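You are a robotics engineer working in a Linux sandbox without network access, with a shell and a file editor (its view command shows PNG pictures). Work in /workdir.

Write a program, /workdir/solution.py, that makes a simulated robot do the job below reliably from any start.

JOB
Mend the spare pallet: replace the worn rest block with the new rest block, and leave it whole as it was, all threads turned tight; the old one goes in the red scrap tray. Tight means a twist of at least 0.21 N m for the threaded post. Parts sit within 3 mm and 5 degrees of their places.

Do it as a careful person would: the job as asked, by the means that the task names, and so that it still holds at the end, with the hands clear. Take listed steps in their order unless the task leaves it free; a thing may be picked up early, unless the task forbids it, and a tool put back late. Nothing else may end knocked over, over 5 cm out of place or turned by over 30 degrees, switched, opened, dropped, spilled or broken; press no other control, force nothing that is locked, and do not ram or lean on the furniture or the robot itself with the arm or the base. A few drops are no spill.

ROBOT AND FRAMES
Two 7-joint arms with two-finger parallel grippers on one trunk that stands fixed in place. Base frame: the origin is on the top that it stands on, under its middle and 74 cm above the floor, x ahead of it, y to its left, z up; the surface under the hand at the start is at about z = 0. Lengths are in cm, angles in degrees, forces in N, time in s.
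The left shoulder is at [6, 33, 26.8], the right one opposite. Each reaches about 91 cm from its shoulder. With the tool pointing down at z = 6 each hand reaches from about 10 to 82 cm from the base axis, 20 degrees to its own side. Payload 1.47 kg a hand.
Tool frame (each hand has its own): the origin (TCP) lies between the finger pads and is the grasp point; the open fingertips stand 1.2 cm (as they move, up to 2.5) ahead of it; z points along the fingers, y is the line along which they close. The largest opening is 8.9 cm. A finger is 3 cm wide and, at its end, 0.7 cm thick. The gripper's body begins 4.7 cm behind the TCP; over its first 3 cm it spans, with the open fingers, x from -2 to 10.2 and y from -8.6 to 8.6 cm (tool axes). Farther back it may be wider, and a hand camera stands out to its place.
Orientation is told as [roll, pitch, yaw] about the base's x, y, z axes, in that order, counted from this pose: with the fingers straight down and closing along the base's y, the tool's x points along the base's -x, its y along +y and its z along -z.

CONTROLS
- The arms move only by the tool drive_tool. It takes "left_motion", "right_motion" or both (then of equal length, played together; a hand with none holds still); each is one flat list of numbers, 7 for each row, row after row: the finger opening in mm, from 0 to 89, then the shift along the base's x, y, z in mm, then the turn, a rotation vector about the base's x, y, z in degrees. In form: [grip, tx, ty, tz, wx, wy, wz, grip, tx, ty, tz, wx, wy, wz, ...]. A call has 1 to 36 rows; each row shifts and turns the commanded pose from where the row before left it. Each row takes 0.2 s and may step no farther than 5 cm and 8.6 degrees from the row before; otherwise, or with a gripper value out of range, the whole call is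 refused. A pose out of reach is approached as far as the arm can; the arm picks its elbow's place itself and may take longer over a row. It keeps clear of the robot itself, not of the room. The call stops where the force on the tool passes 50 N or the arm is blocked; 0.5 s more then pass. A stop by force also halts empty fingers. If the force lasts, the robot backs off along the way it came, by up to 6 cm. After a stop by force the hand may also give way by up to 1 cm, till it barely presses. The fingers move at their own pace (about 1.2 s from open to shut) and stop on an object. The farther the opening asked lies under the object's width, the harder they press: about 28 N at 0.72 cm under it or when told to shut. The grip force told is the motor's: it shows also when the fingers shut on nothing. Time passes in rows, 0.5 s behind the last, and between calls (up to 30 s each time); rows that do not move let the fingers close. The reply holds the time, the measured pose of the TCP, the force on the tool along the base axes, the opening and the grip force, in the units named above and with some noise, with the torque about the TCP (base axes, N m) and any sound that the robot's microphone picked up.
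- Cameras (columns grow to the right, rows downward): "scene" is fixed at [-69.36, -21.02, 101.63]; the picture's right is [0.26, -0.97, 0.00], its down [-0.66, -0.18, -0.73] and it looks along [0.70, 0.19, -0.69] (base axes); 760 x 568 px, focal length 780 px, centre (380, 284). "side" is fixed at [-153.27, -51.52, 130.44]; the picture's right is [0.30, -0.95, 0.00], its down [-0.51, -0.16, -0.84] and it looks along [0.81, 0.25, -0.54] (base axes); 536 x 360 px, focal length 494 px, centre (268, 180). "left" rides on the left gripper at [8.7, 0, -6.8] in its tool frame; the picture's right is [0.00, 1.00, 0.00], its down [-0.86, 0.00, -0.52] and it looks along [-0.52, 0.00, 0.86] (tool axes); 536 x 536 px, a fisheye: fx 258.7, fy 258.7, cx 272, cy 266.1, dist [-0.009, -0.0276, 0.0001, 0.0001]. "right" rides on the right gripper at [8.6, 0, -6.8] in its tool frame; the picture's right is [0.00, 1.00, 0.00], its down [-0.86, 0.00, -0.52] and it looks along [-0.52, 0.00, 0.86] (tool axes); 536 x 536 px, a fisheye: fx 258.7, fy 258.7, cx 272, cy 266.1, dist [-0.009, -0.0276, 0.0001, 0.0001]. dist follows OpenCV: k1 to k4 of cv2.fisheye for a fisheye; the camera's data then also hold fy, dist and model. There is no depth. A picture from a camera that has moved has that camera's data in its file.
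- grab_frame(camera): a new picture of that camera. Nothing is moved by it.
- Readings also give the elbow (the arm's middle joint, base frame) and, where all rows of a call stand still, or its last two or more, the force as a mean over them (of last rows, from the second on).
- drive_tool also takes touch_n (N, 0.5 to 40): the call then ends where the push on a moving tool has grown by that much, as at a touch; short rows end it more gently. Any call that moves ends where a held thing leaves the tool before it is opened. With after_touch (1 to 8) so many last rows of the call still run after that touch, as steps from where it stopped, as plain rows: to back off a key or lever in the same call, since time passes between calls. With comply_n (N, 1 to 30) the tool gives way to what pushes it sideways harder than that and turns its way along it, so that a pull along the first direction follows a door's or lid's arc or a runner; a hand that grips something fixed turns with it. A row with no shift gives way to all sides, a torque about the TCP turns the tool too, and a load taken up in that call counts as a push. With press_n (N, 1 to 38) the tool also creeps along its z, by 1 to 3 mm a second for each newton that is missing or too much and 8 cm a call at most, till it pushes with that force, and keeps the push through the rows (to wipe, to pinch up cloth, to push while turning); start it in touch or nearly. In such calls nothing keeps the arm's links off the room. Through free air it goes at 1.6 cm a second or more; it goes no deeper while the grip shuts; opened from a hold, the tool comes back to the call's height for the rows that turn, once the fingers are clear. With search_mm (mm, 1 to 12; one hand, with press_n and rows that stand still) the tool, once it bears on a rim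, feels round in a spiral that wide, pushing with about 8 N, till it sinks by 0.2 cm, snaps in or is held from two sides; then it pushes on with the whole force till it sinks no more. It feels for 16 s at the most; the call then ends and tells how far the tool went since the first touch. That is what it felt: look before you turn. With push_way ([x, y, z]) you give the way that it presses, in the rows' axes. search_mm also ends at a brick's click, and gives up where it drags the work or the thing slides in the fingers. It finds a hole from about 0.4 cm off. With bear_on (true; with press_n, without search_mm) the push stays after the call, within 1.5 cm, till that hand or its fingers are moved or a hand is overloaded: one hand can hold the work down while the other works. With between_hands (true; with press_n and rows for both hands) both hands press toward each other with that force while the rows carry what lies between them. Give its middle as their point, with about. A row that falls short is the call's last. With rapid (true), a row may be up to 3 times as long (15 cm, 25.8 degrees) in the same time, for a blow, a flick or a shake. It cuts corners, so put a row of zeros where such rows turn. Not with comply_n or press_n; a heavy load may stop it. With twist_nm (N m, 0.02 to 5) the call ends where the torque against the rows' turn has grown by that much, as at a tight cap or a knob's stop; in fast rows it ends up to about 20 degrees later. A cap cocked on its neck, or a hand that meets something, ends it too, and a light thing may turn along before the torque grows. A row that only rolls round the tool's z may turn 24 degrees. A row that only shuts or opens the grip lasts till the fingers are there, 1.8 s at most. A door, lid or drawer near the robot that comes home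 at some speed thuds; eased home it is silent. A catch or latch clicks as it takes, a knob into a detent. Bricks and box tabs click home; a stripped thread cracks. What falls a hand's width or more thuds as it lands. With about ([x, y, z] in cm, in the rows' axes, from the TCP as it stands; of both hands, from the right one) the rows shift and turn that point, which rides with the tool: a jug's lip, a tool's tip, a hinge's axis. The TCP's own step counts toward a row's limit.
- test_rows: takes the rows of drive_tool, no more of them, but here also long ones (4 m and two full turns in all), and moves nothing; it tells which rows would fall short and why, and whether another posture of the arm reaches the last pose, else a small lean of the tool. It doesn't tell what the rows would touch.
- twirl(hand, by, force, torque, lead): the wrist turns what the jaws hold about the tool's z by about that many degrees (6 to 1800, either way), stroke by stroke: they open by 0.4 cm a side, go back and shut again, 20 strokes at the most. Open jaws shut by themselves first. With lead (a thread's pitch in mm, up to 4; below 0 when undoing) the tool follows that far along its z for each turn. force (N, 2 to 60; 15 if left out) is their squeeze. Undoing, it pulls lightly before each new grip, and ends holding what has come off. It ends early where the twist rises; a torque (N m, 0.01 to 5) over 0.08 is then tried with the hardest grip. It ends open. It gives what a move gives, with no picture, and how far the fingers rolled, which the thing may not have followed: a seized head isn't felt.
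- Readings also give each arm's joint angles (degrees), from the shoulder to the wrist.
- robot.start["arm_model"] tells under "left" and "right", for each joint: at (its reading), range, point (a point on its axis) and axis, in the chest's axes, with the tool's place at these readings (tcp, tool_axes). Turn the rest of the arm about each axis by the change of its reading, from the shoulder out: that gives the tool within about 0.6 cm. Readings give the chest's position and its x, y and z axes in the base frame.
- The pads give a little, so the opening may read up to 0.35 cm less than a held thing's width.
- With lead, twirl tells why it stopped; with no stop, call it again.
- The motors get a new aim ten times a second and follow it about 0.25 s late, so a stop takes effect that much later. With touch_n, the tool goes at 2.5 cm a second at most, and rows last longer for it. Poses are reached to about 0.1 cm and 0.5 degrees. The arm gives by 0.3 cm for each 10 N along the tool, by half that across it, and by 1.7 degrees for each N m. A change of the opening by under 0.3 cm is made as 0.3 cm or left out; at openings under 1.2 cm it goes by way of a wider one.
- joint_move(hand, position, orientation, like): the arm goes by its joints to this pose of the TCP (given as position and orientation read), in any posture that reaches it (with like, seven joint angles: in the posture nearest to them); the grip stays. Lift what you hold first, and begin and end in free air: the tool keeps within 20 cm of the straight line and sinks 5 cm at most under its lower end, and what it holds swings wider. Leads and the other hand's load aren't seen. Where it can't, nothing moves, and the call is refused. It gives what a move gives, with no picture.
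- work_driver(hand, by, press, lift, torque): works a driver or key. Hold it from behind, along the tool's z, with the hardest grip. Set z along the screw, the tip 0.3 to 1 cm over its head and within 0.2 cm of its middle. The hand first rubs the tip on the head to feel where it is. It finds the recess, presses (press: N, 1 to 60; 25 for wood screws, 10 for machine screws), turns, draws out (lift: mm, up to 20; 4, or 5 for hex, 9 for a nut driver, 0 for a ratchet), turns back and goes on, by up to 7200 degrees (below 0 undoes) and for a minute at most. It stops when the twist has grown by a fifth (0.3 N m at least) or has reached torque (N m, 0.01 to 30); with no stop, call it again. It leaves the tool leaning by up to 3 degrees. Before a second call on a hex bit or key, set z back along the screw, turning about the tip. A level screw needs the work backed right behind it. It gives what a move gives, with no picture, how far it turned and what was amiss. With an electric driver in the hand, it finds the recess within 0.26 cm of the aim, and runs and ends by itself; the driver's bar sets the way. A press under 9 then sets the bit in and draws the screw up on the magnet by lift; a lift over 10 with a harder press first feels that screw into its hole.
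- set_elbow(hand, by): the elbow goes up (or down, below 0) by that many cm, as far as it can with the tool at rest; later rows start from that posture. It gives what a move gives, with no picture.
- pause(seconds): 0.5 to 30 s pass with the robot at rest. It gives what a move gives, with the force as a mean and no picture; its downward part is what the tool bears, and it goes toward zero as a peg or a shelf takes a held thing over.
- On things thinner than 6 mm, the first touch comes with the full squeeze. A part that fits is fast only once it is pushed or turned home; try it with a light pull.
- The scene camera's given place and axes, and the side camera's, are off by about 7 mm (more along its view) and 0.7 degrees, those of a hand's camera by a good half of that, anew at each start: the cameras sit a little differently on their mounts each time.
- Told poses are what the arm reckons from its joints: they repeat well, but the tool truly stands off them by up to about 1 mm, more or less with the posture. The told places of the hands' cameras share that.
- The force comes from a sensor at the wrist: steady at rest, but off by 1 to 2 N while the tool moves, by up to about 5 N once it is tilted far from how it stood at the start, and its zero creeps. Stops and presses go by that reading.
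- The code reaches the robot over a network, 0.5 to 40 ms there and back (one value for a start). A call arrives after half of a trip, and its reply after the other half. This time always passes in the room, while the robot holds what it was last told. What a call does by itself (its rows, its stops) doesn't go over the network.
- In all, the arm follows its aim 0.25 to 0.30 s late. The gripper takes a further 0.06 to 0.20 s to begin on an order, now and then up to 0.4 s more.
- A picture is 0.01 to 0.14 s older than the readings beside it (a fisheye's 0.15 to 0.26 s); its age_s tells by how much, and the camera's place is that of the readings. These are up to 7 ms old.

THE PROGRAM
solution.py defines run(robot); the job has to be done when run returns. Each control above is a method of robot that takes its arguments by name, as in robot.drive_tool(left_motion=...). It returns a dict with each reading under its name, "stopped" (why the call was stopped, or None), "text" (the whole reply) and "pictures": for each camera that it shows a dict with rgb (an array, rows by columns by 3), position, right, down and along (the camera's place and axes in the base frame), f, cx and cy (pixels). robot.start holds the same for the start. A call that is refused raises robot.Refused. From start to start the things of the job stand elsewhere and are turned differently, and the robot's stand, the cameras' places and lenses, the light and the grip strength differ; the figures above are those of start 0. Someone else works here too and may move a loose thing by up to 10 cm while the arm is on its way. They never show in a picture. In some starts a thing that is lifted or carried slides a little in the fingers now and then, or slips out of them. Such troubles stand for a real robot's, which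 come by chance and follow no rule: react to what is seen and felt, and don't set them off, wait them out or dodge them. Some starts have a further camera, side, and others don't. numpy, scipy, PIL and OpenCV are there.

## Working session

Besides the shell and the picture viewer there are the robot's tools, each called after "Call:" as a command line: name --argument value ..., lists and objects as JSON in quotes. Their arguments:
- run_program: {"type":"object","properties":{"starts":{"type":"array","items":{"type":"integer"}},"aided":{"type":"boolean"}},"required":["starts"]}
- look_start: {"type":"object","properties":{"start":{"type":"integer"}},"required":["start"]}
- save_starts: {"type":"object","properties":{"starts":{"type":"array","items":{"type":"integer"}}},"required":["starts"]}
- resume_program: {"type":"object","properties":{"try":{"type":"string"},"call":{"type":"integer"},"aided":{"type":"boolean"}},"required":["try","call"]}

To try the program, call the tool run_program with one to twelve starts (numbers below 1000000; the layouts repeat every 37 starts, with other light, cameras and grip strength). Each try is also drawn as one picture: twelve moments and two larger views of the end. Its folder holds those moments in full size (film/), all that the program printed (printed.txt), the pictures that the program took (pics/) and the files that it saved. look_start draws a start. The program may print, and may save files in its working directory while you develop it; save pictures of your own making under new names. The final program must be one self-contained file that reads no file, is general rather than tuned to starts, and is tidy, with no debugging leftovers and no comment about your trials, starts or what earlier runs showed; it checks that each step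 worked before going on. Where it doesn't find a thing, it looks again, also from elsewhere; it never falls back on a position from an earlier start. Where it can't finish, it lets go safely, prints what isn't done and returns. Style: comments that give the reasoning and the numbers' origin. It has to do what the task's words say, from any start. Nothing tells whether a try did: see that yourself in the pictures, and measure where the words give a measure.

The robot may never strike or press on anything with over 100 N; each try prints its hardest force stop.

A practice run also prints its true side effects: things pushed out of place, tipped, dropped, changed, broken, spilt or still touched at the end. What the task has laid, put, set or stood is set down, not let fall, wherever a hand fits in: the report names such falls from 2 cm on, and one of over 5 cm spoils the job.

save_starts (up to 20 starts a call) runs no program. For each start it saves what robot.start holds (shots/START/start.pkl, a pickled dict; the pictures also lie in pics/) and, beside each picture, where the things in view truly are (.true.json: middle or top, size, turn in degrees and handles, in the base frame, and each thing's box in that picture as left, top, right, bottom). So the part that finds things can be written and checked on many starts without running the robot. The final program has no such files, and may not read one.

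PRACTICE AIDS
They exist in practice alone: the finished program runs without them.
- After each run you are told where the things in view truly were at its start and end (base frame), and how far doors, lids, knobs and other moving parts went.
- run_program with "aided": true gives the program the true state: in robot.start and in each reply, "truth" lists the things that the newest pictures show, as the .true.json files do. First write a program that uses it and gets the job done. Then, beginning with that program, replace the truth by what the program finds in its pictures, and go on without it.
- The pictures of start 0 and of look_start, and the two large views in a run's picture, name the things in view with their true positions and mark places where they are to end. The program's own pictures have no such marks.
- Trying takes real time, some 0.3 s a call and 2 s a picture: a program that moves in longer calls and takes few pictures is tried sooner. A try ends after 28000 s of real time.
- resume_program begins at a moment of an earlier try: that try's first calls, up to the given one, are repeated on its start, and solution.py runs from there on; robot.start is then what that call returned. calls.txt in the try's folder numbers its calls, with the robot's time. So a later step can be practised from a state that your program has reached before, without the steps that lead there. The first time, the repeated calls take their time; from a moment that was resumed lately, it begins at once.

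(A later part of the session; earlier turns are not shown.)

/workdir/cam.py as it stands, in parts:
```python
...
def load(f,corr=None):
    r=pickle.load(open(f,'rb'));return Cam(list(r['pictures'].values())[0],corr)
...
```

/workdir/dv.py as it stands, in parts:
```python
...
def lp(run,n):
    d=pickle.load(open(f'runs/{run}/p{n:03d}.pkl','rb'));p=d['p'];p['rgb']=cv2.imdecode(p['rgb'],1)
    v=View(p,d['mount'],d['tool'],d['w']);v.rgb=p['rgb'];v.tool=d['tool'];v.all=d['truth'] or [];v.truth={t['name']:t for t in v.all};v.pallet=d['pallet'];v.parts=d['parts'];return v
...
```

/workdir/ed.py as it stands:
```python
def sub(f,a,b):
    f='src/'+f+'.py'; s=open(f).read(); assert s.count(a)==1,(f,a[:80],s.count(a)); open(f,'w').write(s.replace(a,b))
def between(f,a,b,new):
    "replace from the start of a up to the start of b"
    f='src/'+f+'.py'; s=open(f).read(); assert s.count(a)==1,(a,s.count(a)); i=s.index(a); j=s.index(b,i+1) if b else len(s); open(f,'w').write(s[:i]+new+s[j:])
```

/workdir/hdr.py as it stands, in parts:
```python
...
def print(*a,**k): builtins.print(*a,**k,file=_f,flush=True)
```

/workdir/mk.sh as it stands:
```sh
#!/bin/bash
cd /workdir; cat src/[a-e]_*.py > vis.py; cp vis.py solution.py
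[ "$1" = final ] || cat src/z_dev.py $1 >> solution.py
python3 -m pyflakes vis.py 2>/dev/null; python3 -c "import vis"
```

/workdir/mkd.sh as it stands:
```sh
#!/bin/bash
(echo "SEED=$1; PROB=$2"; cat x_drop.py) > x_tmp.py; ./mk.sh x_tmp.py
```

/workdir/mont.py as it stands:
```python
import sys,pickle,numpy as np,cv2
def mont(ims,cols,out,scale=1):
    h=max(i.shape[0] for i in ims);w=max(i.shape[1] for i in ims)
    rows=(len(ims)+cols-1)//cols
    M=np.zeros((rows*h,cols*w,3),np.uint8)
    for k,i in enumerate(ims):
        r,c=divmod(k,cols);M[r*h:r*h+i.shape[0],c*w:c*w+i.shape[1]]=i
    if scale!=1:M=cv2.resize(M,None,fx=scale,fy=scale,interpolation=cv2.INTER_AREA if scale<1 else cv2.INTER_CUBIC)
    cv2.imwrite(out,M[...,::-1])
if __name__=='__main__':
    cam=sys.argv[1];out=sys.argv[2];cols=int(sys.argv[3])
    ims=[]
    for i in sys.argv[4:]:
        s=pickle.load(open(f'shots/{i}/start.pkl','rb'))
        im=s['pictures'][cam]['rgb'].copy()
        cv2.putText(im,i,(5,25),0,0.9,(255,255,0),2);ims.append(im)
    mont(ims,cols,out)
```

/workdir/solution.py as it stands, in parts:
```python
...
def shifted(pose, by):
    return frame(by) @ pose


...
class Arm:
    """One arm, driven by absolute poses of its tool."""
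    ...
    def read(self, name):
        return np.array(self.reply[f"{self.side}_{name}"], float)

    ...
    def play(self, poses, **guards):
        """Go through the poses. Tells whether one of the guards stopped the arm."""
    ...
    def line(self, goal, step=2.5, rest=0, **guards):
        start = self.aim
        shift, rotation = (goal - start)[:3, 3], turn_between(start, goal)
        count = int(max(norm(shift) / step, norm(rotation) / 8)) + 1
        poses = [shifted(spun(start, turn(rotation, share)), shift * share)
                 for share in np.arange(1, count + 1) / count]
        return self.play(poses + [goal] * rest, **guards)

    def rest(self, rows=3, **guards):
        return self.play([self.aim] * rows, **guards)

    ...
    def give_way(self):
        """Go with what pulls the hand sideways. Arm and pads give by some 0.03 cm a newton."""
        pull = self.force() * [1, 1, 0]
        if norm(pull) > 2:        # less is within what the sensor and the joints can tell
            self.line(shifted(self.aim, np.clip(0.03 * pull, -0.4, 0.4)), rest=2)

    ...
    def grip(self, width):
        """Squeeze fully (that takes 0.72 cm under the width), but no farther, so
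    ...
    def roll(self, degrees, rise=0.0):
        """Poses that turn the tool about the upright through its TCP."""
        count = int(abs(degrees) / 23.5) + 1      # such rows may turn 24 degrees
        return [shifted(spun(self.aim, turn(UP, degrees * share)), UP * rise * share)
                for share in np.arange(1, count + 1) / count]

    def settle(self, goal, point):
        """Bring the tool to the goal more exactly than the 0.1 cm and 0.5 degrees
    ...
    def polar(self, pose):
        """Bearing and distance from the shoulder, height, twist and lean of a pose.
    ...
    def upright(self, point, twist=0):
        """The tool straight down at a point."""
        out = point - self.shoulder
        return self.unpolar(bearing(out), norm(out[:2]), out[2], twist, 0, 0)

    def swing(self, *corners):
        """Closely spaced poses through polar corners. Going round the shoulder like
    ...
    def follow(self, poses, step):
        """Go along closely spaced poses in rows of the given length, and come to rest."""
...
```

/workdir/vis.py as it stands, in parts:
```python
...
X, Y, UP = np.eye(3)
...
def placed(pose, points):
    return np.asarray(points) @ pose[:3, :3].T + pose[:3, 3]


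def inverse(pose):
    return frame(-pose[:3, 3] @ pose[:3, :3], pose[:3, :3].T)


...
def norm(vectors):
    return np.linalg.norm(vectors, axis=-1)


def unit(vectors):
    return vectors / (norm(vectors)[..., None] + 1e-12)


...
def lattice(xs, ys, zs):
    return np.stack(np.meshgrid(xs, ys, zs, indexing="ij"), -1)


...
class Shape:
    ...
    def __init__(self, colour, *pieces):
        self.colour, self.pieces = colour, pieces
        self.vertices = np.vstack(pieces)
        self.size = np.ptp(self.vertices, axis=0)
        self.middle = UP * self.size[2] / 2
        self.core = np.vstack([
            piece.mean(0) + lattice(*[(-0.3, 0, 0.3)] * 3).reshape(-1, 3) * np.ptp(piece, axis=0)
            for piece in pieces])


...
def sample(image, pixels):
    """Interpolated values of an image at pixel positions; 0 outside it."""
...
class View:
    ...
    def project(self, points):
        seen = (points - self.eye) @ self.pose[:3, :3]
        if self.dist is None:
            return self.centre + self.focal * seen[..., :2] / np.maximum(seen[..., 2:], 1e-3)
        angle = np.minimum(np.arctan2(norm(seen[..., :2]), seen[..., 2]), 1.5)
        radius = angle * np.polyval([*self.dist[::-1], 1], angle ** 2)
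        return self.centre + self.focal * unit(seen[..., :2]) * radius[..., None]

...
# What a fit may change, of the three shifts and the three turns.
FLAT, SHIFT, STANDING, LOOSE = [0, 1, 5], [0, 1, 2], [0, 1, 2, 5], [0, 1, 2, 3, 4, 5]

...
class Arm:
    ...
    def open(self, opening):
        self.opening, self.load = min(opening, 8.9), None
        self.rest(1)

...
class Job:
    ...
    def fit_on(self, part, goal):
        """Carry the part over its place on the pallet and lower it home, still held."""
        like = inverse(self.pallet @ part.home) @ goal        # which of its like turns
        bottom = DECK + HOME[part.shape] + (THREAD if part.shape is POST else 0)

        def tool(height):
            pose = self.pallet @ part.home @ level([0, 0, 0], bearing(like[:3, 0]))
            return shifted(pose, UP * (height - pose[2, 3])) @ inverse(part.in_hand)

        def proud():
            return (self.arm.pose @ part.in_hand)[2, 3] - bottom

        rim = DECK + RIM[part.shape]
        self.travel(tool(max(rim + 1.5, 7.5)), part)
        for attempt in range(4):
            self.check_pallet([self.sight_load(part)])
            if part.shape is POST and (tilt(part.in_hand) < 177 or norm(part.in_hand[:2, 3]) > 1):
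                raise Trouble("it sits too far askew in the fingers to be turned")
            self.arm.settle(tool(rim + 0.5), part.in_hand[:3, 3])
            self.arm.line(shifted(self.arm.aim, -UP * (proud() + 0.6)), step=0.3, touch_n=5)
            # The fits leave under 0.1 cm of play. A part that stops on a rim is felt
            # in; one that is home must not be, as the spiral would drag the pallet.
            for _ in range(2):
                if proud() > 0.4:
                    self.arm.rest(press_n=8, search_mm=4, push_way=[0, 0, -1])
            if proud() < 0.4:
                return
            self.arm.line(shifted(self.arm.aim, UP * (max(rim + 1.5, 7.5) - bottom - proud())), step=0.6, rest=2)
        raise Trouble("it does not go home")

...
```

Call:
resume_program --try "046_start163" --call 291 --aided true

```text
start 163: the program ran to its end; ended at 883 s after 292 calls; force stops 0; side effects: none; picture: runs/049_start163/film.png
truly, at the start (base frame, cm): new rest block middle [11.0, 4.5, 3.3], turned 48.0 degrees; keeper plate middle [27.0, 22.5, 4.1], turned -135.0 degrees; threaded post middle [31.3, 26.7, 11.5], turned -135.0 degrees; threaded post middle [22.8, 18.2, 11.5], turned -135.0 degrees; worn rest block middle [27.0, 22.5, 5.7], turned -135.0 degrees; red scrap tray top [14.7, -11.5, 0.4], turned -137.0 degrees; leaflet middle [51.0, -4.3, 13.3], turned -139.0 degrees; scrap tray middle [14.7, -11.5, 2.5], turned -137.0 degrees
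truly, at the end (base frame, cm): new rest block middle [27.0, 22.5, 5.7], turned 45.0 degrees; keeper plate middle [26.9, 22.5, 4.1], turned -135.0 degrees; threaded post middle [31.2, 26.7, 11.4], turned -138.0 degrees; threaded post middle [22.7, 18.3, 11.4], turned -123.0 degrees; worn rest block middle [14.7, -11.3, 3.7], turned 134.0 degrees; red scrap tray top [14.7, -11.5, 0.4], turned -137.0 degrees; spare pallet middle [30.7, 18.8, 3.0], turned -135.0 degrees; post stand middle [53.3, 30.6, 1.5], turned -119.0 degrees; leaflet middle [51.5, -4.8, 13.3], turned -139.0 degrees; scrap tray middle [14.7, -11.5, 2.5], turned -137.0 degrees
Trouble to put the keeper plate back: the hand could not get round it.
The pallet is mended.
```

```bash
cd /workdir && ./mk.sh && python3 - <<'EOF'
import cv2,glob,numpy as np
ims=[]
for r in ('046_start159','046_start160','046_start157','046_start152'):
    f=sorted(glob.glob(f'runs/{r}/film/11_*'))[0]; im=cv2.imread(f); hsv=cv2.cvtColor(im,cv2.COLOR_BGR2HSV)
    m=(hsv[...,0]>105)&(hsv[...,0]<125)&(hsv[...,1]>170)&(hsv[...,2]>60); ys,xs=np.nonzero(m); cx,cy=int(np.median(xs)),int(np.median(ys))
    x0,y0=max(cx-75,0),max(cy-50,0)
    ims.append(cv2.resize(im[y0:y0+130,x0:x0+150],(450,390),interpolation=cv2.INTER_CUBIC))
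cv2.imwrite('v/a.png',np.hstack(ims))
EOF
```

```text
(no output)
```

View /workdir/v/a.png

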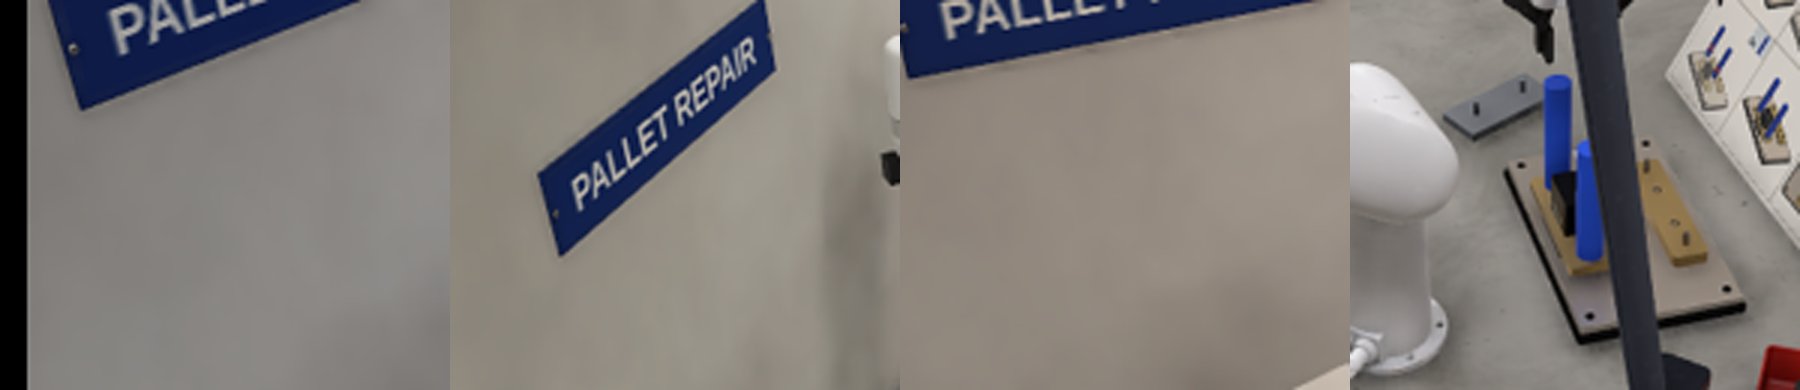

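```bash
cd /workdir && cat > u29.py <<'EOF'
from dv import *
import glob,pickle
rows=[]
for run,name in (('046_start159','new block'),('046_start160','new block'),('046_start159','worn block'),('046_start160','worn block')):
    best={}
    for f in sorted(glob.glob(f'runs/{run}/p[0-9]*.pkl')):
        d=pickle.load(open(f,'rb'))
        q=[p for p in d['parts'] if p[0]==name]
        if not q: continue
        pose=q[0][1] if q[0][2] is None else d['tool']@q[0][2]
        eye=placed(inverse(pose),np.array(d['p']['position']))
        for k,(n,h) in enumerate(((Y,1.7),(-Y,1.7),(X,2.7),(-X,2.7))):
            c=n*h+UP*4; s=unit(eye-c)@n/norm(eye-c)
            if s>0: best.setdefault(k,[]).append((s,f,pose))
    ims=[]
    for k,(n,h) in enumerate(((Y,1.7),(-Y,1.7),(X,2.7),(-X,2.7))):
        r=np.cross(UP,n); im=np.zeros((220,240,3),np.uint8)
        for s,f,pose in sorted(best.get(k,[]),key=lambda t:-t[0]):
            v=lp(run,int(f[-7:-4]))
            g=n*h+np.linspace(-3,3,240)[None,:,None]*r+np.linspace(6.7,1.2,220)[:,None,None]*UP
            px=v.project(placed(pose,g))
            if sample(v.valid,px).mean()>0.9:
                im=(np.clip(sample(v.tone,px)*0.9,0,1)**0.6*255).astype(np.uint8); break
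        ims.append(im)
    rows.append(np.hstack(ims))
cv2.imwrite('v/a.png',np.vstack(rows)[...,::-1])
EOF
python3 u29.py
```

```text
(no output)
```

View /workdir/v/a.png

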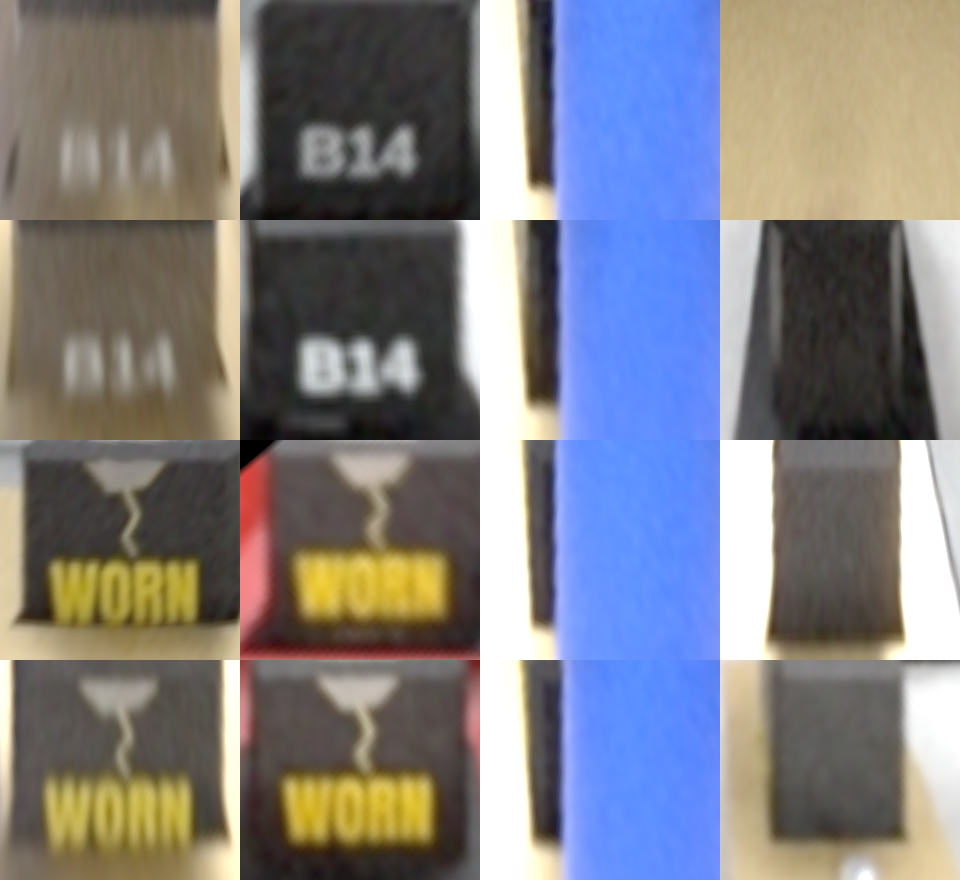

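```bash
cd /workdir && ./mk.sh final && python3 -m pyflakes solution.py; awk 'length>120{print FILENAME": "FNR}' solution.py; wc -l solution.py; grep -n -i -E "truth|open\(\"|pickle|LOG|trial|start [0-9]|runs?/|debug|earlier" solution.py; grep -n "print(" solution.py; head -5 runs/049_start163/calls.txt | cut -c1-300; ls runs/049_start163 | grep -v "^p[0-9]"; md5sum solution.py
```

```text
1812 solution.py
351:            trial = moved(change)
353:                [np.sum((view.project(placed(trial, points)) - pixels) * normals, 1)
1721:                print(f"Trouble to {step}: {reason}.")
1808:        print("The pallet is mended.")
1812:        print(f"Not done: {job.step}, and all after it ({error}).")
1 1.1 s drive_tool
2 2.3 s drive_tool
3 3.7 s set_elbow
4 4.5 s drive_tool
5 5.3 s drive_tool
calls.txt
film
film.png
log.txt
pics
printed.txt
room.pkl
solution.py
0c2a6e8207e2041966f305d0df71059e  solution.py
python3.13: No module named pyflakes
```

Call:
run_program --starts '[200,201,202,203,204,205,206,207,208,209,210,211]'

```text
start 200: the program ran to its end; ended at 698 s after 458 calls; force stops 0; side effects: none; picture: runs/050_start200/film.png
truly, at the start (base frame, cm): new rest block middle [11.0, 4.5, 3.3], turned 48.0 degrees; keeper plate middle [27.0, 22.5, 4.1], turned -135.0 degrees; threaded post middle [31.3, 26.7, 11.5], turned -135.0 degrees; threaded post middle [22.8, 18.2, 11.5], turned -135.0 degrees; worn rest block middle [27.0, 22.5, 5.7], turned -135.0 degrees; red scrap tray top [14.7, -11.5, 0.4], turned -137.0 degrees; post stand middle [53.3, 30.6, 1.5], turned -119.0 degrees; leaflet middle [51.0, -4.3, 13.3], turned -139.0 degrees; scrap tray middle [14.7, -11.5, 2.5], turned -137.0 degrees
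truly, at the end (base frame, cm): new rest block middle [26.9, 22.5, 5.7], turned 45.0 degrees; keeper plate middle [26.9, 22.5, 4.1], turned -135.0 degrees; threaded post middle [31.1, 26.8, 11.4], turned -139.0 degrees; threaded post middle [22.7, 18.2, 11.4], turned 178.0 degrees; worn rest block middle [14.4, -11.7, 3.7], turned 132.0 degrees; red scrap tray top [14.7, -11.5, 0.4], turned -137.0 degrees; spare pallet middle [30.6, 18.8, 3.0], turned -135.0 degrees; post stand middle [53.3, 30.6, 1.5], turned -119.0 degrees; leaflet middle [51.0, -4.3, 13.3], turned -139.0 degrees; scrap tray middle [14.7, -11.5, 2.5], turned -137.0 degrees
The pallet is mended.

start 201: the program ran to its end; ended at 707 s after 474 calls; force stops 0; side effects: none; picture: runs/050_start201/film.png
truly, at the start (base frame, cm): new rest block middle [25.2, -41.3, 3.3], turned 127.0 degrees; keeper plate middle [27.0, -29.6, 4.1], turned -45.0 degrees; threaded post middle [22.8, -25.3, 11.5], turned -45.0 degrees; threaded post middle [31.3, -33.8, 11.5], turned -45.0 degrees; worn rest block middle [27.0, -29.6, 5.7], turned -45.0 degrees; red scrap tray top [53.3, -52.1, 0.4], turned -56.0 degrees; leaflet middle [45.1, -7.0, 13.3], turned -47.0 degrees; scrap tray middle [53.3, -52.1, 2.5], turned -56.0 degrees; spare pallet middle [30.7, -25.8, 3.0], turned -45.0 degrees; post stand middle [12.4, -5.5, 1.5], turned -65.0 degrees
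truly, at the end (base frame, cm): new rest block middle [27.0, -29.6, 5.7], turned 135.0 degrees; keeper plate middle [27.1, -29.6, 4.1], turned -45.0 degrees; threaded post middle [22.8, -25.3, 11.4], turned -102.0 degrees; threaded post middle [31.3, -33.8, 11.4], turned -143.0 degrees; worn rest block middle [53.2, -52.1, 3.7], turned 35.0 degrees; red scrap tray top [53.3, -52.1, 0.4], turned -56.0 degrees; spare pallet middle [30.7, -25.9, 3.0], turned -45.0 degrees; leaflet middle [45.1, -7.0, 13.3], turned -47.0 degrees; post stand middle [12.4, -5.5, 1.5], turned -65.0 degrees; scrap tray middle [53.3, -52.1, 2.5], turned -56.0 degrees
The pallet is mended.

start 202: the program ran to its end; ended at 662 s after 448 calls; force stops 0; side effects: none; picture: runs/050_start202/film.png
truly, at the start (base frame, cm): new rest block middle [7.9, 12.4, 3.3], turned 85.0 degrees; keeper plate middle [27.0, 29.6, 4.1], turned -135.0 degrees; threaded post middle [31.3, 33.8, 11.5], turned -135.0 degrees; threaded post middle [22.8, 25.3, 11.5], turned -135.0 degrees; worn rest block middle [27.0, 29.6, 5.7], turned -135.0 degrees; red scrap tray top [19.5, -5.5, 0.4], turned -156.0 degrees; post stand middle [50.6, 42.3, 1.5], turned -118.0 degrees; spare pallet middle [30.7, 25.8, 3.0], turned -135.0 degrees; scrap tray middle [19.5, -5.5, 2.5], turned -156.0 degrees; leaflet middle [53.7, 10.0, 13.3], turned -126.0 degrees
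truly, at the end (base frame, cm): new rest block middle [27.0, 29.6, 5.7], turned -135.0 degrees; keeper plate middle [27.0, 29.6, 4.1], turned -135.0 degrees; threaded post middle [31.2, 33.8, 11.4], turned -124.0 degrees; threaded post middle [22.7, 25.3, 11.4], turned -163.0 degrees; worn rest block middle [19.3, -5.6, 3.7], turned 145.0 degrees; red scrap tray top [19.5, -5.5, 0.4], turned -156.0 degrees; spare pallet middle [30.7, 25.9, 3.0], turned -135.0 degrees; leaflet middle [53.7, 10.0, 13.3], turned -126.0 degrees; post stand middle [50.6, 42.3, 1.5], turned -118.0 degrees; scrap tray middle [19.5, -5.5, 2.5], turned -156.0 degrees
The pallet is mended.

start 203: the program ran to its end; ended at 666 s after 453 calls; force stops 0; side effects: none; picture: runs/050_start203/film.png
truly, at the start (base frame, cm): new rest block middle [3.9, 10.9, 3.3], turned -8.0 degrees; keeper plate middle [27.0, 22.5, 4.1], turned -135.0 degrees; threaded post middle [31.3, 26.7, 11.5], turned -135.0 degrees; threaded post middle [22.8, 18.2, 11.5], turned -135.0 degrees; worn rest block middle [27.0, 22.5, 5.7], turned -135.0 degrees; red scrap tray top [13.4, -8.9, 0.4], turned -158.0 degrees; post stand middle [42.9, 39.3, 1.5], turned -120.0 degrees; leaflet middle [59.8, 1.1, 13.3], turned -136.0 degrees; spare pallet middle [30.7, 18.8, 3.0], turned -135.0 degrees
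truly, at the end (base frame, cm): new rest block middle [27.0, 22.6, 5.7], turned 45.0 degrees; keeper plate middle [27.0, 22.6, 4.1], turned -135.0 degrees; threaded post middle [31.2, 26.8, 11.4], turned -139.0 degrees; threaded post middle [22.7, 18.3, 11.4], turned -179.0 degrees; worn rest block middle [13.2, -8.7, 3.7], turned 113.0 degrees; red scrap tray top [13.4, -8.9, 0.4], turned -158.0 degrees; spare pallet middle [30.7, 18.8, 3.0], turned -135.0 degrees; post stand middle [42.9, 39.3, 1.5], turned -120.0 degrees; leaflet middle [59.8, 1.1, 13.3], turned -136.0 degrees; scrap tray middle [13.4, -8.9, 2.5], turned -158.0 degrees
The pallet is mended.

start 204: the program ran to its end; ended at 693 s after 452 calls; force stops 0; side effects: none; picture: runs/050_start204/film.png
truly, at the start (base frame, cm): new rest block middle [37.7, -52.2, 3.3], turned -25.0 degrees; keeper plate middle [27.0, -29.6, 4.1], turned -45.0 degrees; threaded post middle [22.8, -25.3, 11.5], turned -45.0 degrees; threaded post middle [31.3, -33.8, 11.5], turned -45.0 degrees; worn rest block middle [27.0, -29.6, 5.7], turned -45.0 degrees; red scrap tray top [54.4, -48.3, 0.4], turned -45.0 degrees; scrap tray middle [54.4, -48.3, 2.5], turned -45.0 degrees; leaflet middle [54.4, 1.7, 13.3], turned -45.0 degrees; post stand middle [20.6, -5.2, 1.5], turned -52.0 degrees; spare pallet middle [30.7, -25.8, 3.0], turned -45.0 degrees
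truly, at the end (base frame, cm): new rest block middle [27.0, -29.6, 5.7], turned -45.0 degrees; keeper plate middle [27.0, -29.6, 4.1], turned -45.0 degrees; threaded post middle [22.7, -25.3, 11.4], turned -99.0 degrees; threaded post middle [31.2, -33.8, 11.4], turned -141.0 degrees; worn rest block middle [54.6, -48.3, 3.7], turned 16.0 degrees; red scrap tray top [54.4, -48.3, 0.4], turned -45.0 degrees; spare pallet middle [30.7, -25.9, 3.0], turned -45.0 degrees; post stand middle [20.6, -5.2, 1.5], turned -52.0 degrees; scrap tray middle [54.4, -48.3, 2.5], turned -45.0 degrees; leaflet middle [54.4, 1.7, 13.3], turned -45.0 degrees
The pallet is mended.

start 205: the program ran to its end; ended at 710 s after 449 calls; force stops 0; side effects: none; picture: runs/050_start205/film.png
truly, at the start (base frame, cm): new rest block middle [21.9, -47.7, 3.3], turned -143.0 degrees; keeper plate middle [27.0, -29.6, 4.1], turned -45.0 degrees; threaded post middle [22.8, -25.3, 11.5], turned -45.0 degrees; threaded post middle [31.3, -33.8, 11.5], turned -45.0 degrees; worn rest block middle [27.0, -29.6, 5.7], turned -45.0 degrees; red scrap tray top [60.4, -40.9, 0.4], turned -82.0 degrees; leaflet middle [45.4, -1.3, 13.3], turned -28.0 degrees; scrap tray middle [60.4, -40.9, 2.5], turned -82.0 degrees; spare pallet middle [30.7, -25.8, 3.0], turned -45.0 degrees
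truly, at the end (base frame, cm): new rest block middle [27.0, -29.6, 5.7], turned -45.0 degrees; keeper plate middle [27.0, -29.6, 4.1], turned -44.0 degrees; threaded post middle [22.7, -25.4, 11.4], turned -98.0 degrees; threaded post middle [31.2, -33.8, 11.4], turned -136.0 degrees; worn rest block middle [60.2, -40.8, 3.7], turned 8.0 degrees; red scrap tray top [60.4, -40.9, 0.4], turned -82.0 degrees; spare pallet middle [30.7, -25.9, 3.0], turned -45.0 degrees; post stand middle [8.4, -13.7, 1.5], turned -63.0 degrees; leaflet middle [45.4, -1.3, 13.3], turned -28.0 degrees; scrap tray middle [60.4, -40.9, 2.5], turned -82.0 degrees
Trouble to take the keeper plate off: it slipped out of the fingers.
The pallet is mended.

start 206: the program ran to its end; ended at 699 s after 464 calls; force stops 0; side effects: none; picture: runs/050_start206/film.png
truly, at the start (base frame, cm): new rest block middle [1.6, 11.4, 3.3], turned -48.0 degrees; keeper plate middle [27.0, 29.6, 4.1], turned -135.0 degrees; threaded post middle [31.3, 33.8, 11.5], turned -135.0 degrees; threaded post middle [22.8, 25.3, 11.5], turned -135.0 degrees; worn rest block middle [27.0, 29.6, 5.7], turned -135.0 degrees; red scrap tray top [13.8, 6.0, 0.4], turned -137.0 degrees; post stand middle [52.0, 37.3, 1.5], turned -109.0 degrees; leaflet middle [51.8, 1.6, 13.3], turned -147.0 degrees; spare pallet middle [30.7, 25.8, 3.0], turned -135.0 degrees
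truly, at the end (base frame, cm): new rest block middle [27.0, 29.6, 5.7], turned 45.0 degrees; keeper plate middle [27.0, 29.6, 4.1], turned -135.0 degrees; threaded post middle [31.2, 33.8, 11.4], turned -120.0 degrees; threaded post middle [22.7, 25.4, 11.4], turned -165.0 degrees; worn rest block middle [14.0, 6.0, 3.7], turned 164.0 degrees; red scrap tray top [13.8, 6.0, 0.4], turned -137.0 degrees; spare pallet middle [30.7, 25.9, 3.0], turned -135.0 degrees; post stand middle [52.0, 37.3, 1.5], turned -109.0 degrees; scrap tray middle [13.8, 6.0, 2.5], turned -137.0 degrees; leaflet middle [51.8, 1.6, 13.3], turned -147.0 degrees
The pallet is mended.

start 207: the program ran to its end; ended at 706 s after 478 calls; force stops 0; side effects: none; picture: runs/050_start207/film.png
truly, at the start (base frame, cm): new rest block middle [9.0, 14.6, 3.3], turned -37.0 degrees; keeper plate middle [27.0, 29.6, 4.1], turned -135.0 degrees; threaded post middle [31.3, 33.8, 11.5], turned -135.0 degrees; threaded post middle [22.8, 25.3, 11.5], turned -135.0 degrees; worn rest block middle [27.0, 29.6, 5.7], turned -135.0 degrees; red scrap tray top [22.1, -2.2, 0.4], turned -153.0 degrees; post stand middle [42.6, 49.3, 1.5], turned -150.0 degrees; spare pallet middle [30.7, 25.8, 3.0], turned -135.0 degrees
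truly, at the end (base frame, cm): new rest block middle [27.0, 29.6, 5.7], turned 45.0 degrees; keeper plate middle [26.9, 29.7, 4.1], turned -135.0 degrees; threaded post middle [31.2, 33.8, 11.4], turned -121.0 degrees; threaded post middle [22.7, 25.3, 11.4], turned -162.0 degrees; worn rest block middle [22.1, -2.0, 3.7], turned 147.0 degrees; red scrap tray top [22.1, -2.2, 0.4], turned -153.0 degrees; spare pallet middle [30.7, 25.9, 3.0], turned -135.0 degrees; post stand middle [42.6, 49.3, 1.5], turned -150.0 degrees; leaflet middle [60.1, 11.8, 13.3], turned -119.0 degrees; scrap tray middle [22.1, -2.2, 2.5], turned -153.0 degrees
The pallet is mended.

start 208: the program ran to its end; ended at 725 s after 473 calls; force stops 0; side effects: none; picture: runs/050_start208/film.png
truly, at the start (base frame, cm): new rest block middle [3.9, 17.4, 3.3], turned 94.0 degrees; keeper plate middle [19.9, 15.4, 4.1], turned -135.0 degrees; threaded post middle [24.2, 19.7, 11.5], turned -135.0 degrees; threaded post middle [15.7, 11.2, 11.5], turned -135.0 degrees; worn rest block middle [19.9, 15.4, 5.7], turned -135.0 degrees; red scrap tray top [7.4, -14.5, 0.4], turned -138.0 degrees; leaflet middle [48.8, -13.0, 13.3], turned -128.0 degrees; spare pallet middle [23.7, 11.7, 3.0], turned -135.0 degrees; post stand middle [38.0, 32.7, 1.5], turned -119.0 degrees
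truly, at the end (base frame, cm): new rest block middle [19.9, 15.4, 5.7], turned 45.0 degrees; keeper plate middle [19.9, 15.5, 4.1], turned -135.0 degrees; threaded post middle [24.1, 19.7, 11.4], turned -131.0 degrees; threaded post middle [15.7, 11.2, 11.4], turned 154.0 degrees; worn rest block middle [7.6, -14.4, 3.7], turned -108.0 degrees; red scrap tray top [7.4, -14.5, 0.4], turned -138.0 degrees; spare pallet middle [23.6, 11.7, 3.0], turned -135.0 degrees; post stand middle [38.0, 32.7, 1.5], turned -119.0 degrees; leaflet middle [48.8, -13.0, 13.3], turned -128.0 degrees; scrap tray middle [7.4, -14.5, 2.5], turned -138.0 degrees
The pallet is mended.

start 209: the program ran to its end; ended at 725 s after 460 calls; force stops 0; side effects: none; picture: runs/050_start209/film.png
truly, at the start (base frame, cm): new rest block middle [27.2, -51.3, 3.3], turned 23.0 degrees; keeper plate middle [27.0, -29.6, 4.1], turned -45.0 degrees; threaded post middle [22.8, -25.3, 11.5], turned -45.0 degrees; threaded post middle [31.3, -33.8, 11.5], turned -45.0 degrees; worn rest block middle [27.0, -29.6, 5.7], turned -45.0 degrees; red scrap tray top [59.3, -42.8, 0.4], turned -37.0 degrees; leaflet middle [55.0, -0.3, 13.3], turned -51.0 degrees; spare pallet middle [30.7, -25.8, 3.0], turned -45.0 degrees; post stand middle [12.8, -10.4, 1.5], turned -28.0 degrees; scrap tray middle [59.3, -42.8, 2.5], turned -37.0 degrees
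truly, at the end (base frame, cm): new rest block middle [27.0, -29.6, 5.7], turned -45.0 degrees; keeper plate middle [26.9, -29.6, 4.1], turned -45.0 degrees; threaded post middle [22.8, -25.3, 11.4], turned -105.0 degrees; threaded post middle [31.2, -33.8, 11.4], turned -141.0 degrees; worn rest block middle [59.3, -42.8, 3.7], turned 23.0 degrees; red scrap tray top [59.3, -42.8, 0.4], turned -37.0 degrees; spare pallet middle [30.7, -25.9, 3.0], turned -45.0 degrees; post stand middle [12.8, -10.4, 1.5], turned -28.0 degrees; scrap tray middle [59.3, -42.8, 2.5], turned -37.0 degrees; leaflet middle [55.0, -0.3, 13.3], turned -51.0 degrees
Trouble to put the keeper plate back: it is not where it was.
The pallet is mended.

start 210: the program ran to its end; ended at 691 s after 452 calls; force stops 0; side effects: none; picture: runs/050_start210/film.png
truly, at the start (base frame, cm): new rest block middle [3.7, 14.0, 3.3], turned 16.0 degrees; keeper plate middle [27.0, 29.6, 4.1], turned -135.0 degrees; threaded post middle [31.3, 33.8, 11.5], turned -135.0 degrees; threaded post middle [22.8, 25.3, 11.5], turned -135.0 degrees; worn rest block middle [27.0, 29.6, 5.7], turned -135.0 degrees; red scrap tray top [18.2, 0.6, 0.4], turned -131.0 degrees; post stand middle [42.4, 48.8, 1.5], turned -101.0 degrees
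truly, at the end (base frame, cm): new rest block middle [27.0, 29.6, 5.7], turned -135.0 degrees; keeper plate middle [27.0, 29.6, 4.1], turned -135.0 degrees; threaded post middle [31.2, 33.8, 11.4], turned -121.0 degrees; threaded post middle [22.8, 25.3, 11.4], turned -161.0 degrees; worn rest block middle [18.3, 0.4, 3.7], turned 140.0 degrees; red scrap tray top [18.2, 0.6, 0.4], turned -131.0 degrees; spare pallet middle [30.7, 25.8, 3.0], turned -135.0 degrees; post stand middle [42.4, 48.8, 1.5], turned -101.0 degrees; scrap tray middle [18.2, 0.6, 2.5], turned -131.0 degrees; leaflet middle [60.6, 10.5, 13.3], turned -120.0 degrees
The pallet is mended.

start 211: the program ran to its end; ended at 685 s after 464 calls; force stops 0; side effects: none; picture: runs/050_start211/film.png
truly, at the start (base frame, cm): new rest block middle [9.3, 9.4, 3.3], turned 1.0 degrees; keeper plate middle [27.0, 29.6, 4.1], turned -135.0 degrees; threaded post middle [31.3, 33.8, 11.5], turned -135.0 degrees; threaded post middle [22.8, 25.3, 11.5], turned -135.0 degrees; worn rest block middle [27.0, 29.6, 5.7], turned -135.0 degrees; red scrap tray top [15.8, -5.8, 0.4], turned -160.0 degrees; spare pallet middle [30.7, 25.8, 3.0], turned -135.0 degrees; post stand middle [49.3, 46.7, 1.5], turned -105.0 degrees
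truly, at the end (base frame, cm): new rest block middle [27.0, 29.6, 5.7], turned 45.0 degrees; keeper plate middle [27.1, 29.6, 4.1], turned -135.0 degrees; threaded post middle [31.3, 33.8, 11.4], turned -124.0 degrees; threaded post middle [22.8, 25.3, 11.4], turned -163.0 degrees; worn rest block middle [16.1, -5.9, 3.7], turned 110.0 degrees; red scrap tray top [15.8, -5.8, 0.4], turned -160.0 degrees; spare pallet middle [30.7, 25.9, 3.0], turned -135.0 degrees; leaflet middle [51.6, 9.0, 13.3], turned -142.0 degrees; post stand middle [49.3, 46.7, 1.5], turned -105.0 degrees
The pallet is mended.
```

```bash
cd /workdir && cp solution.py final.py && python3 - <<'EOF'
import ast,builtins,collections
src=open('final.py').read(); t=ast.parse(src)
loads=collections.Counter(n.id for n in ast.walk(t) if isinstance(n,ast.Name) and isinstance(n.ctx,ast.Load))
attrs=collections.Counter(n.attr for n in ast.walk(t) if isinstance(n,ast.Attribute) and isinstance(n.ctx,ast.Load))
defs={n.name for n in ast.walk(t) if isinstance(n,(ast.FunctionDef,ast.ClassDef))}
stores={n.id for n in ast.walk(t) if isinstance(n,ast.Name) and isinstance(n.ctx,ast.Store)}
args={a.arg for n in ast.walk(t) if isinstance(n,ast.arguments) for a in n.args+n.kwonlyargs+[x for x in (n.vararg,n.kwarg) if x]}
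imps={(a.asname or a.name) for n in ast.walk(t) if isinstance(n,(ast.Import,ast.ImportFrom)) for a in n.names}
exc={n.name for n in ast.walk(t) if isinstance(n,ast.ExceptHandler) and n.name}
print('unused',[d for d in defs|stores|imps if not loads[d] and not attrs[d] and not d.startswith('_')])
print('undefined',[n for n in loads if n not in defs|stores|args|imps|exc and not hasattr(builtins,n)])
print('attrs set, never read',{n.attr for n in ast.walk(t) if isinstance(n,ast.Attribute) and isinstance(n.ctx,ast.Store) and not attrs[n.attr]})
for f in ast.walk(t):
    if isinstance(f,ast.FunctionDef):
        L={n.id for n in ast.walk(f) if isinstance(n,ast.Name) and isinstance(n.ctx,ast.Load)}
        S={n.id for n in ast.walk(f) if isinstance(n,ast.Name) and isinstance(n.ctx,ast.Store)}|{a.arg for a in f.args.args}
        if S-L-{'_','self'}: print(f.name,S-L-{'_','self'})
EOF
cat > x_tight.py <<'EOF'


def run(robot):
    def posts():
        t = robot.grab_frame(camera=arm.side)["truth"]
        return [x for x in t if x["name"] == "threaded post"]
    seen = [x for s in ("left", "right") for x in robot.grab_frame(camera=s)["truth"] if x["name"] == "threaded post"]
    arm = Arm(robot, "left" if seen[0]["centre"][1] > 0 else "right")
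    arm.open(5.2)
    for post in posts():
        c = np.array(post["centre"])
        near = lambda: min(posts(), key=lambda x: norm(np.array(x["centre"]) - c))["yaw"]
        goal = arm.upright(c + UP * 4.85, 40)
        arm.follow(arm.swing(arm.polar(arm.aim), arm.polar(shifted(goal, UP * 10))), 4)
        arm.settle(goal, np.zeros(3))
        before = near()
        arm.rest(3); zero = arm.read("wrist_torque")[2]
        arm.grip(3.0); arm.give_way()
        torques = []
        while len(torques) < 20 and (len(torques) < 2 or min(torques[-2:]) < 0.24):
            arm.play(arm.roll(-1.5) * 3); torques.append(round(float(arm.read("wrist_torque")[2] - zero), 2))
        arm.open(5.2); arm.rest(2)
        print("post", c, "yaw", before, "->", near(), "torques", torques)
        arm.line(shifted(arm.aim, UP * 10))
EOF
cat final.py x_tight.py > solution.py; for s in 203 205 208; do tail -1 runs/050_start$s/calls.txt; done
```

```text
unused ['SHIFT', 'run']
undefined []
attrs set, never read {'core'}
fit_on {'attempt'}
453 666.3 s grab_frame
449 710.3 s grab_frame
473 724.9 s grab_frame
```

Call:
resume_program --try "050_start205" --call 449 --aided true

```text
start 205: the program ran to its end; ended at 748 s after 33 calls; force stops 0; side effects: none; picture: runs/051_start205/film.png
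truly, at the start (base frame, cm): new rest block middle [21.9, -47.7, 3.3], turned -143.0 degrees; keeper plate middle [27.0, -29.6, 4.1], turned -45.0 degrees; threaded post middle [22.8, -25.3, 11.5], turned -45.0 degrees; threaded post middle [31.3, -33.8, 11.5], turned -45.0 degrees; worn rest block middle [27.0, -29.6, 5.7], turned -45.0 degrees; red scrap tray top [60.4, -40.9, 0.4], turned -82.0 degrees; leaflet middle [45.4, -1.3, 13.3], turned -28.0 degrees; scrap tray middle [60.4, -40.9, 2.5], turned -82.0 degrees; spare pallet middle [30.7, -25.8, 3.0], turned -45.0 degrees
truly, at the end (base frame, cm): new rest block middle [27.0, -29.6, 5.7], turned -45.0 degrees; keeper plate middle [27.0, -29.6, 4.1], turned -44.0 degrees; threaded post middle [22.7, -25.4, 11.4], turned -99.0 degrees; threaded post middle [31.2, -33.8, 11.4], turned -136.0 degrees; worn rest block middle [60.2, -40.8, 3.7], turned 8.0 degrees; red scrap tray top [60.4, -40.9, 0.4], turned -82.0 degrees; spare pallet middle [30.7, -25.9, 3.0], turned -45.0 degrees; scrap tray middle [60.4, -40.9, 2.5], turned -82.0 degrees; leaflet middle [45.4, -1.3, 13.3], turned -28.0 degrees; post stand middle [8.4, -13.7, 1.5], turned -63.0 degrees
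post [ 22.7 -25.4  11.4] yaw -98.0 -> -99.0 torques [0.42, 0.39]
post [ 31.2 -33.8  11.4] yaw -136.0 -> -136.0 torques [0.39, 0.39]
```

Call:
resume_program --try "050_start208" --call 473 --aided true

```text
start 208: the program ran to its end; ended at 760 s after 31 calls; force stops 0; side effects: none; picture: runs/052_start208/film.png
truly, at the start (base frame, cm): new rest block middle [3.9, 17.4, 3.3], turned 94.0 degrees; keeper plate middle [19.9, 15.4, 4.1], turned -135.0 degrees; threaded post middle [24.2, 19.7, 11.5], turned -135.0 degrees; threaded post middle [15.7, 11.2, 11.5], turned -135.0 degrees; worn rest block middle [19.9, 15.4, 5.7], turned -135.0 degrees; red scrap tray top [7.4, -14.5, 0.4], turned -138.0 degrees; leaflet middle [48.8, -13.0, 13.3], turned -128.0 degrees; spare pallet middle [23.7, 11.7, 3.0], turned -135.0 degrees; post stand middle [38.0, 32.7, 1.5], turned -119.0 degrees
truly, at the end (base frame, cm): new rest block middle [19.9, 15.4, 5.7], turned 45.0 degrees; keeper plate middle [19.9, 15.5, 4.1], turned -135.0 degrees; threaded post middle [24.1, 19.7, 11.4], turned -131.0 degrees; threaded post middle [15.7, 11.2, 11.4], turned 154.0 degrees; worn rest block middle [7.6, -14.4, 3.7], turned -108.0 degrees; red scrap tray top [7.4, -14.5, 0.4], turned -138.0 degrees; spare pallet middle [23.6, 11.7, 3.0], turned -135.0 degrees; scrap tray middle [7.4, -14.5, 2.5], turned -138.0 degrees; leaflet middle [48.8, -13.0, 13.3], turned -128.0 degrees; post stand middle [38.0, 32.7, 1.5], turned -119.0 degrees
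post [24.1 19.7 11.4] yaw -131.0 -> -131.0 torques [0.48, 0.43]
post [15.7 11.2 11.4] yaw 154.0 -> 154.0 torques [0.44, 0.43]
```

```bash
cd /workdir && grep -n -E "\.core|SHIFT" *.py src/*.py | grep -v -E "^(final|solution|vis)\.py" | cut -c1-110 | head; cat > e1.py <<'EOF'
from ed import *
sub('a_head','''        self.core = np.vstack([
            piece.mean(0) + lattice(*[(-0.3, 0, 0.3)] * 3).reshape(-1, 3) * np.ptp(piece, axis=0)
            for piece in pieces])
''','')
sub('b_vis','FLAT, SHIFT, STANDING, LOOSE = [0, 1, 5], [0, 1, 2], [0, 1, 2, 5], [0, 1, 2, 3, 4, 5]','FLAT, STANDING, LOOSE = [0, 1, 5], [0, 1, 2, 5], [0, 1, 2, 3, 4, 5]')
sub('e_job','''        for attempt in range(4):
''','''        for _ in range(4):
''')
EOF
python3 e1.py && ./mkd.sh 91 "(0.45,0.4,0.4,0.5,0.5,0.45)"
```

```text
src/a_head.py:139:        self.core = np.vstack([
src/b_vis.py:176:FLAT, SHIFT, STANDING, LOOSE = [0, 1, 5], [0, 1, 2], [0, 1, 2, 5], [0, 1, 2, 3, 4, 5]
```

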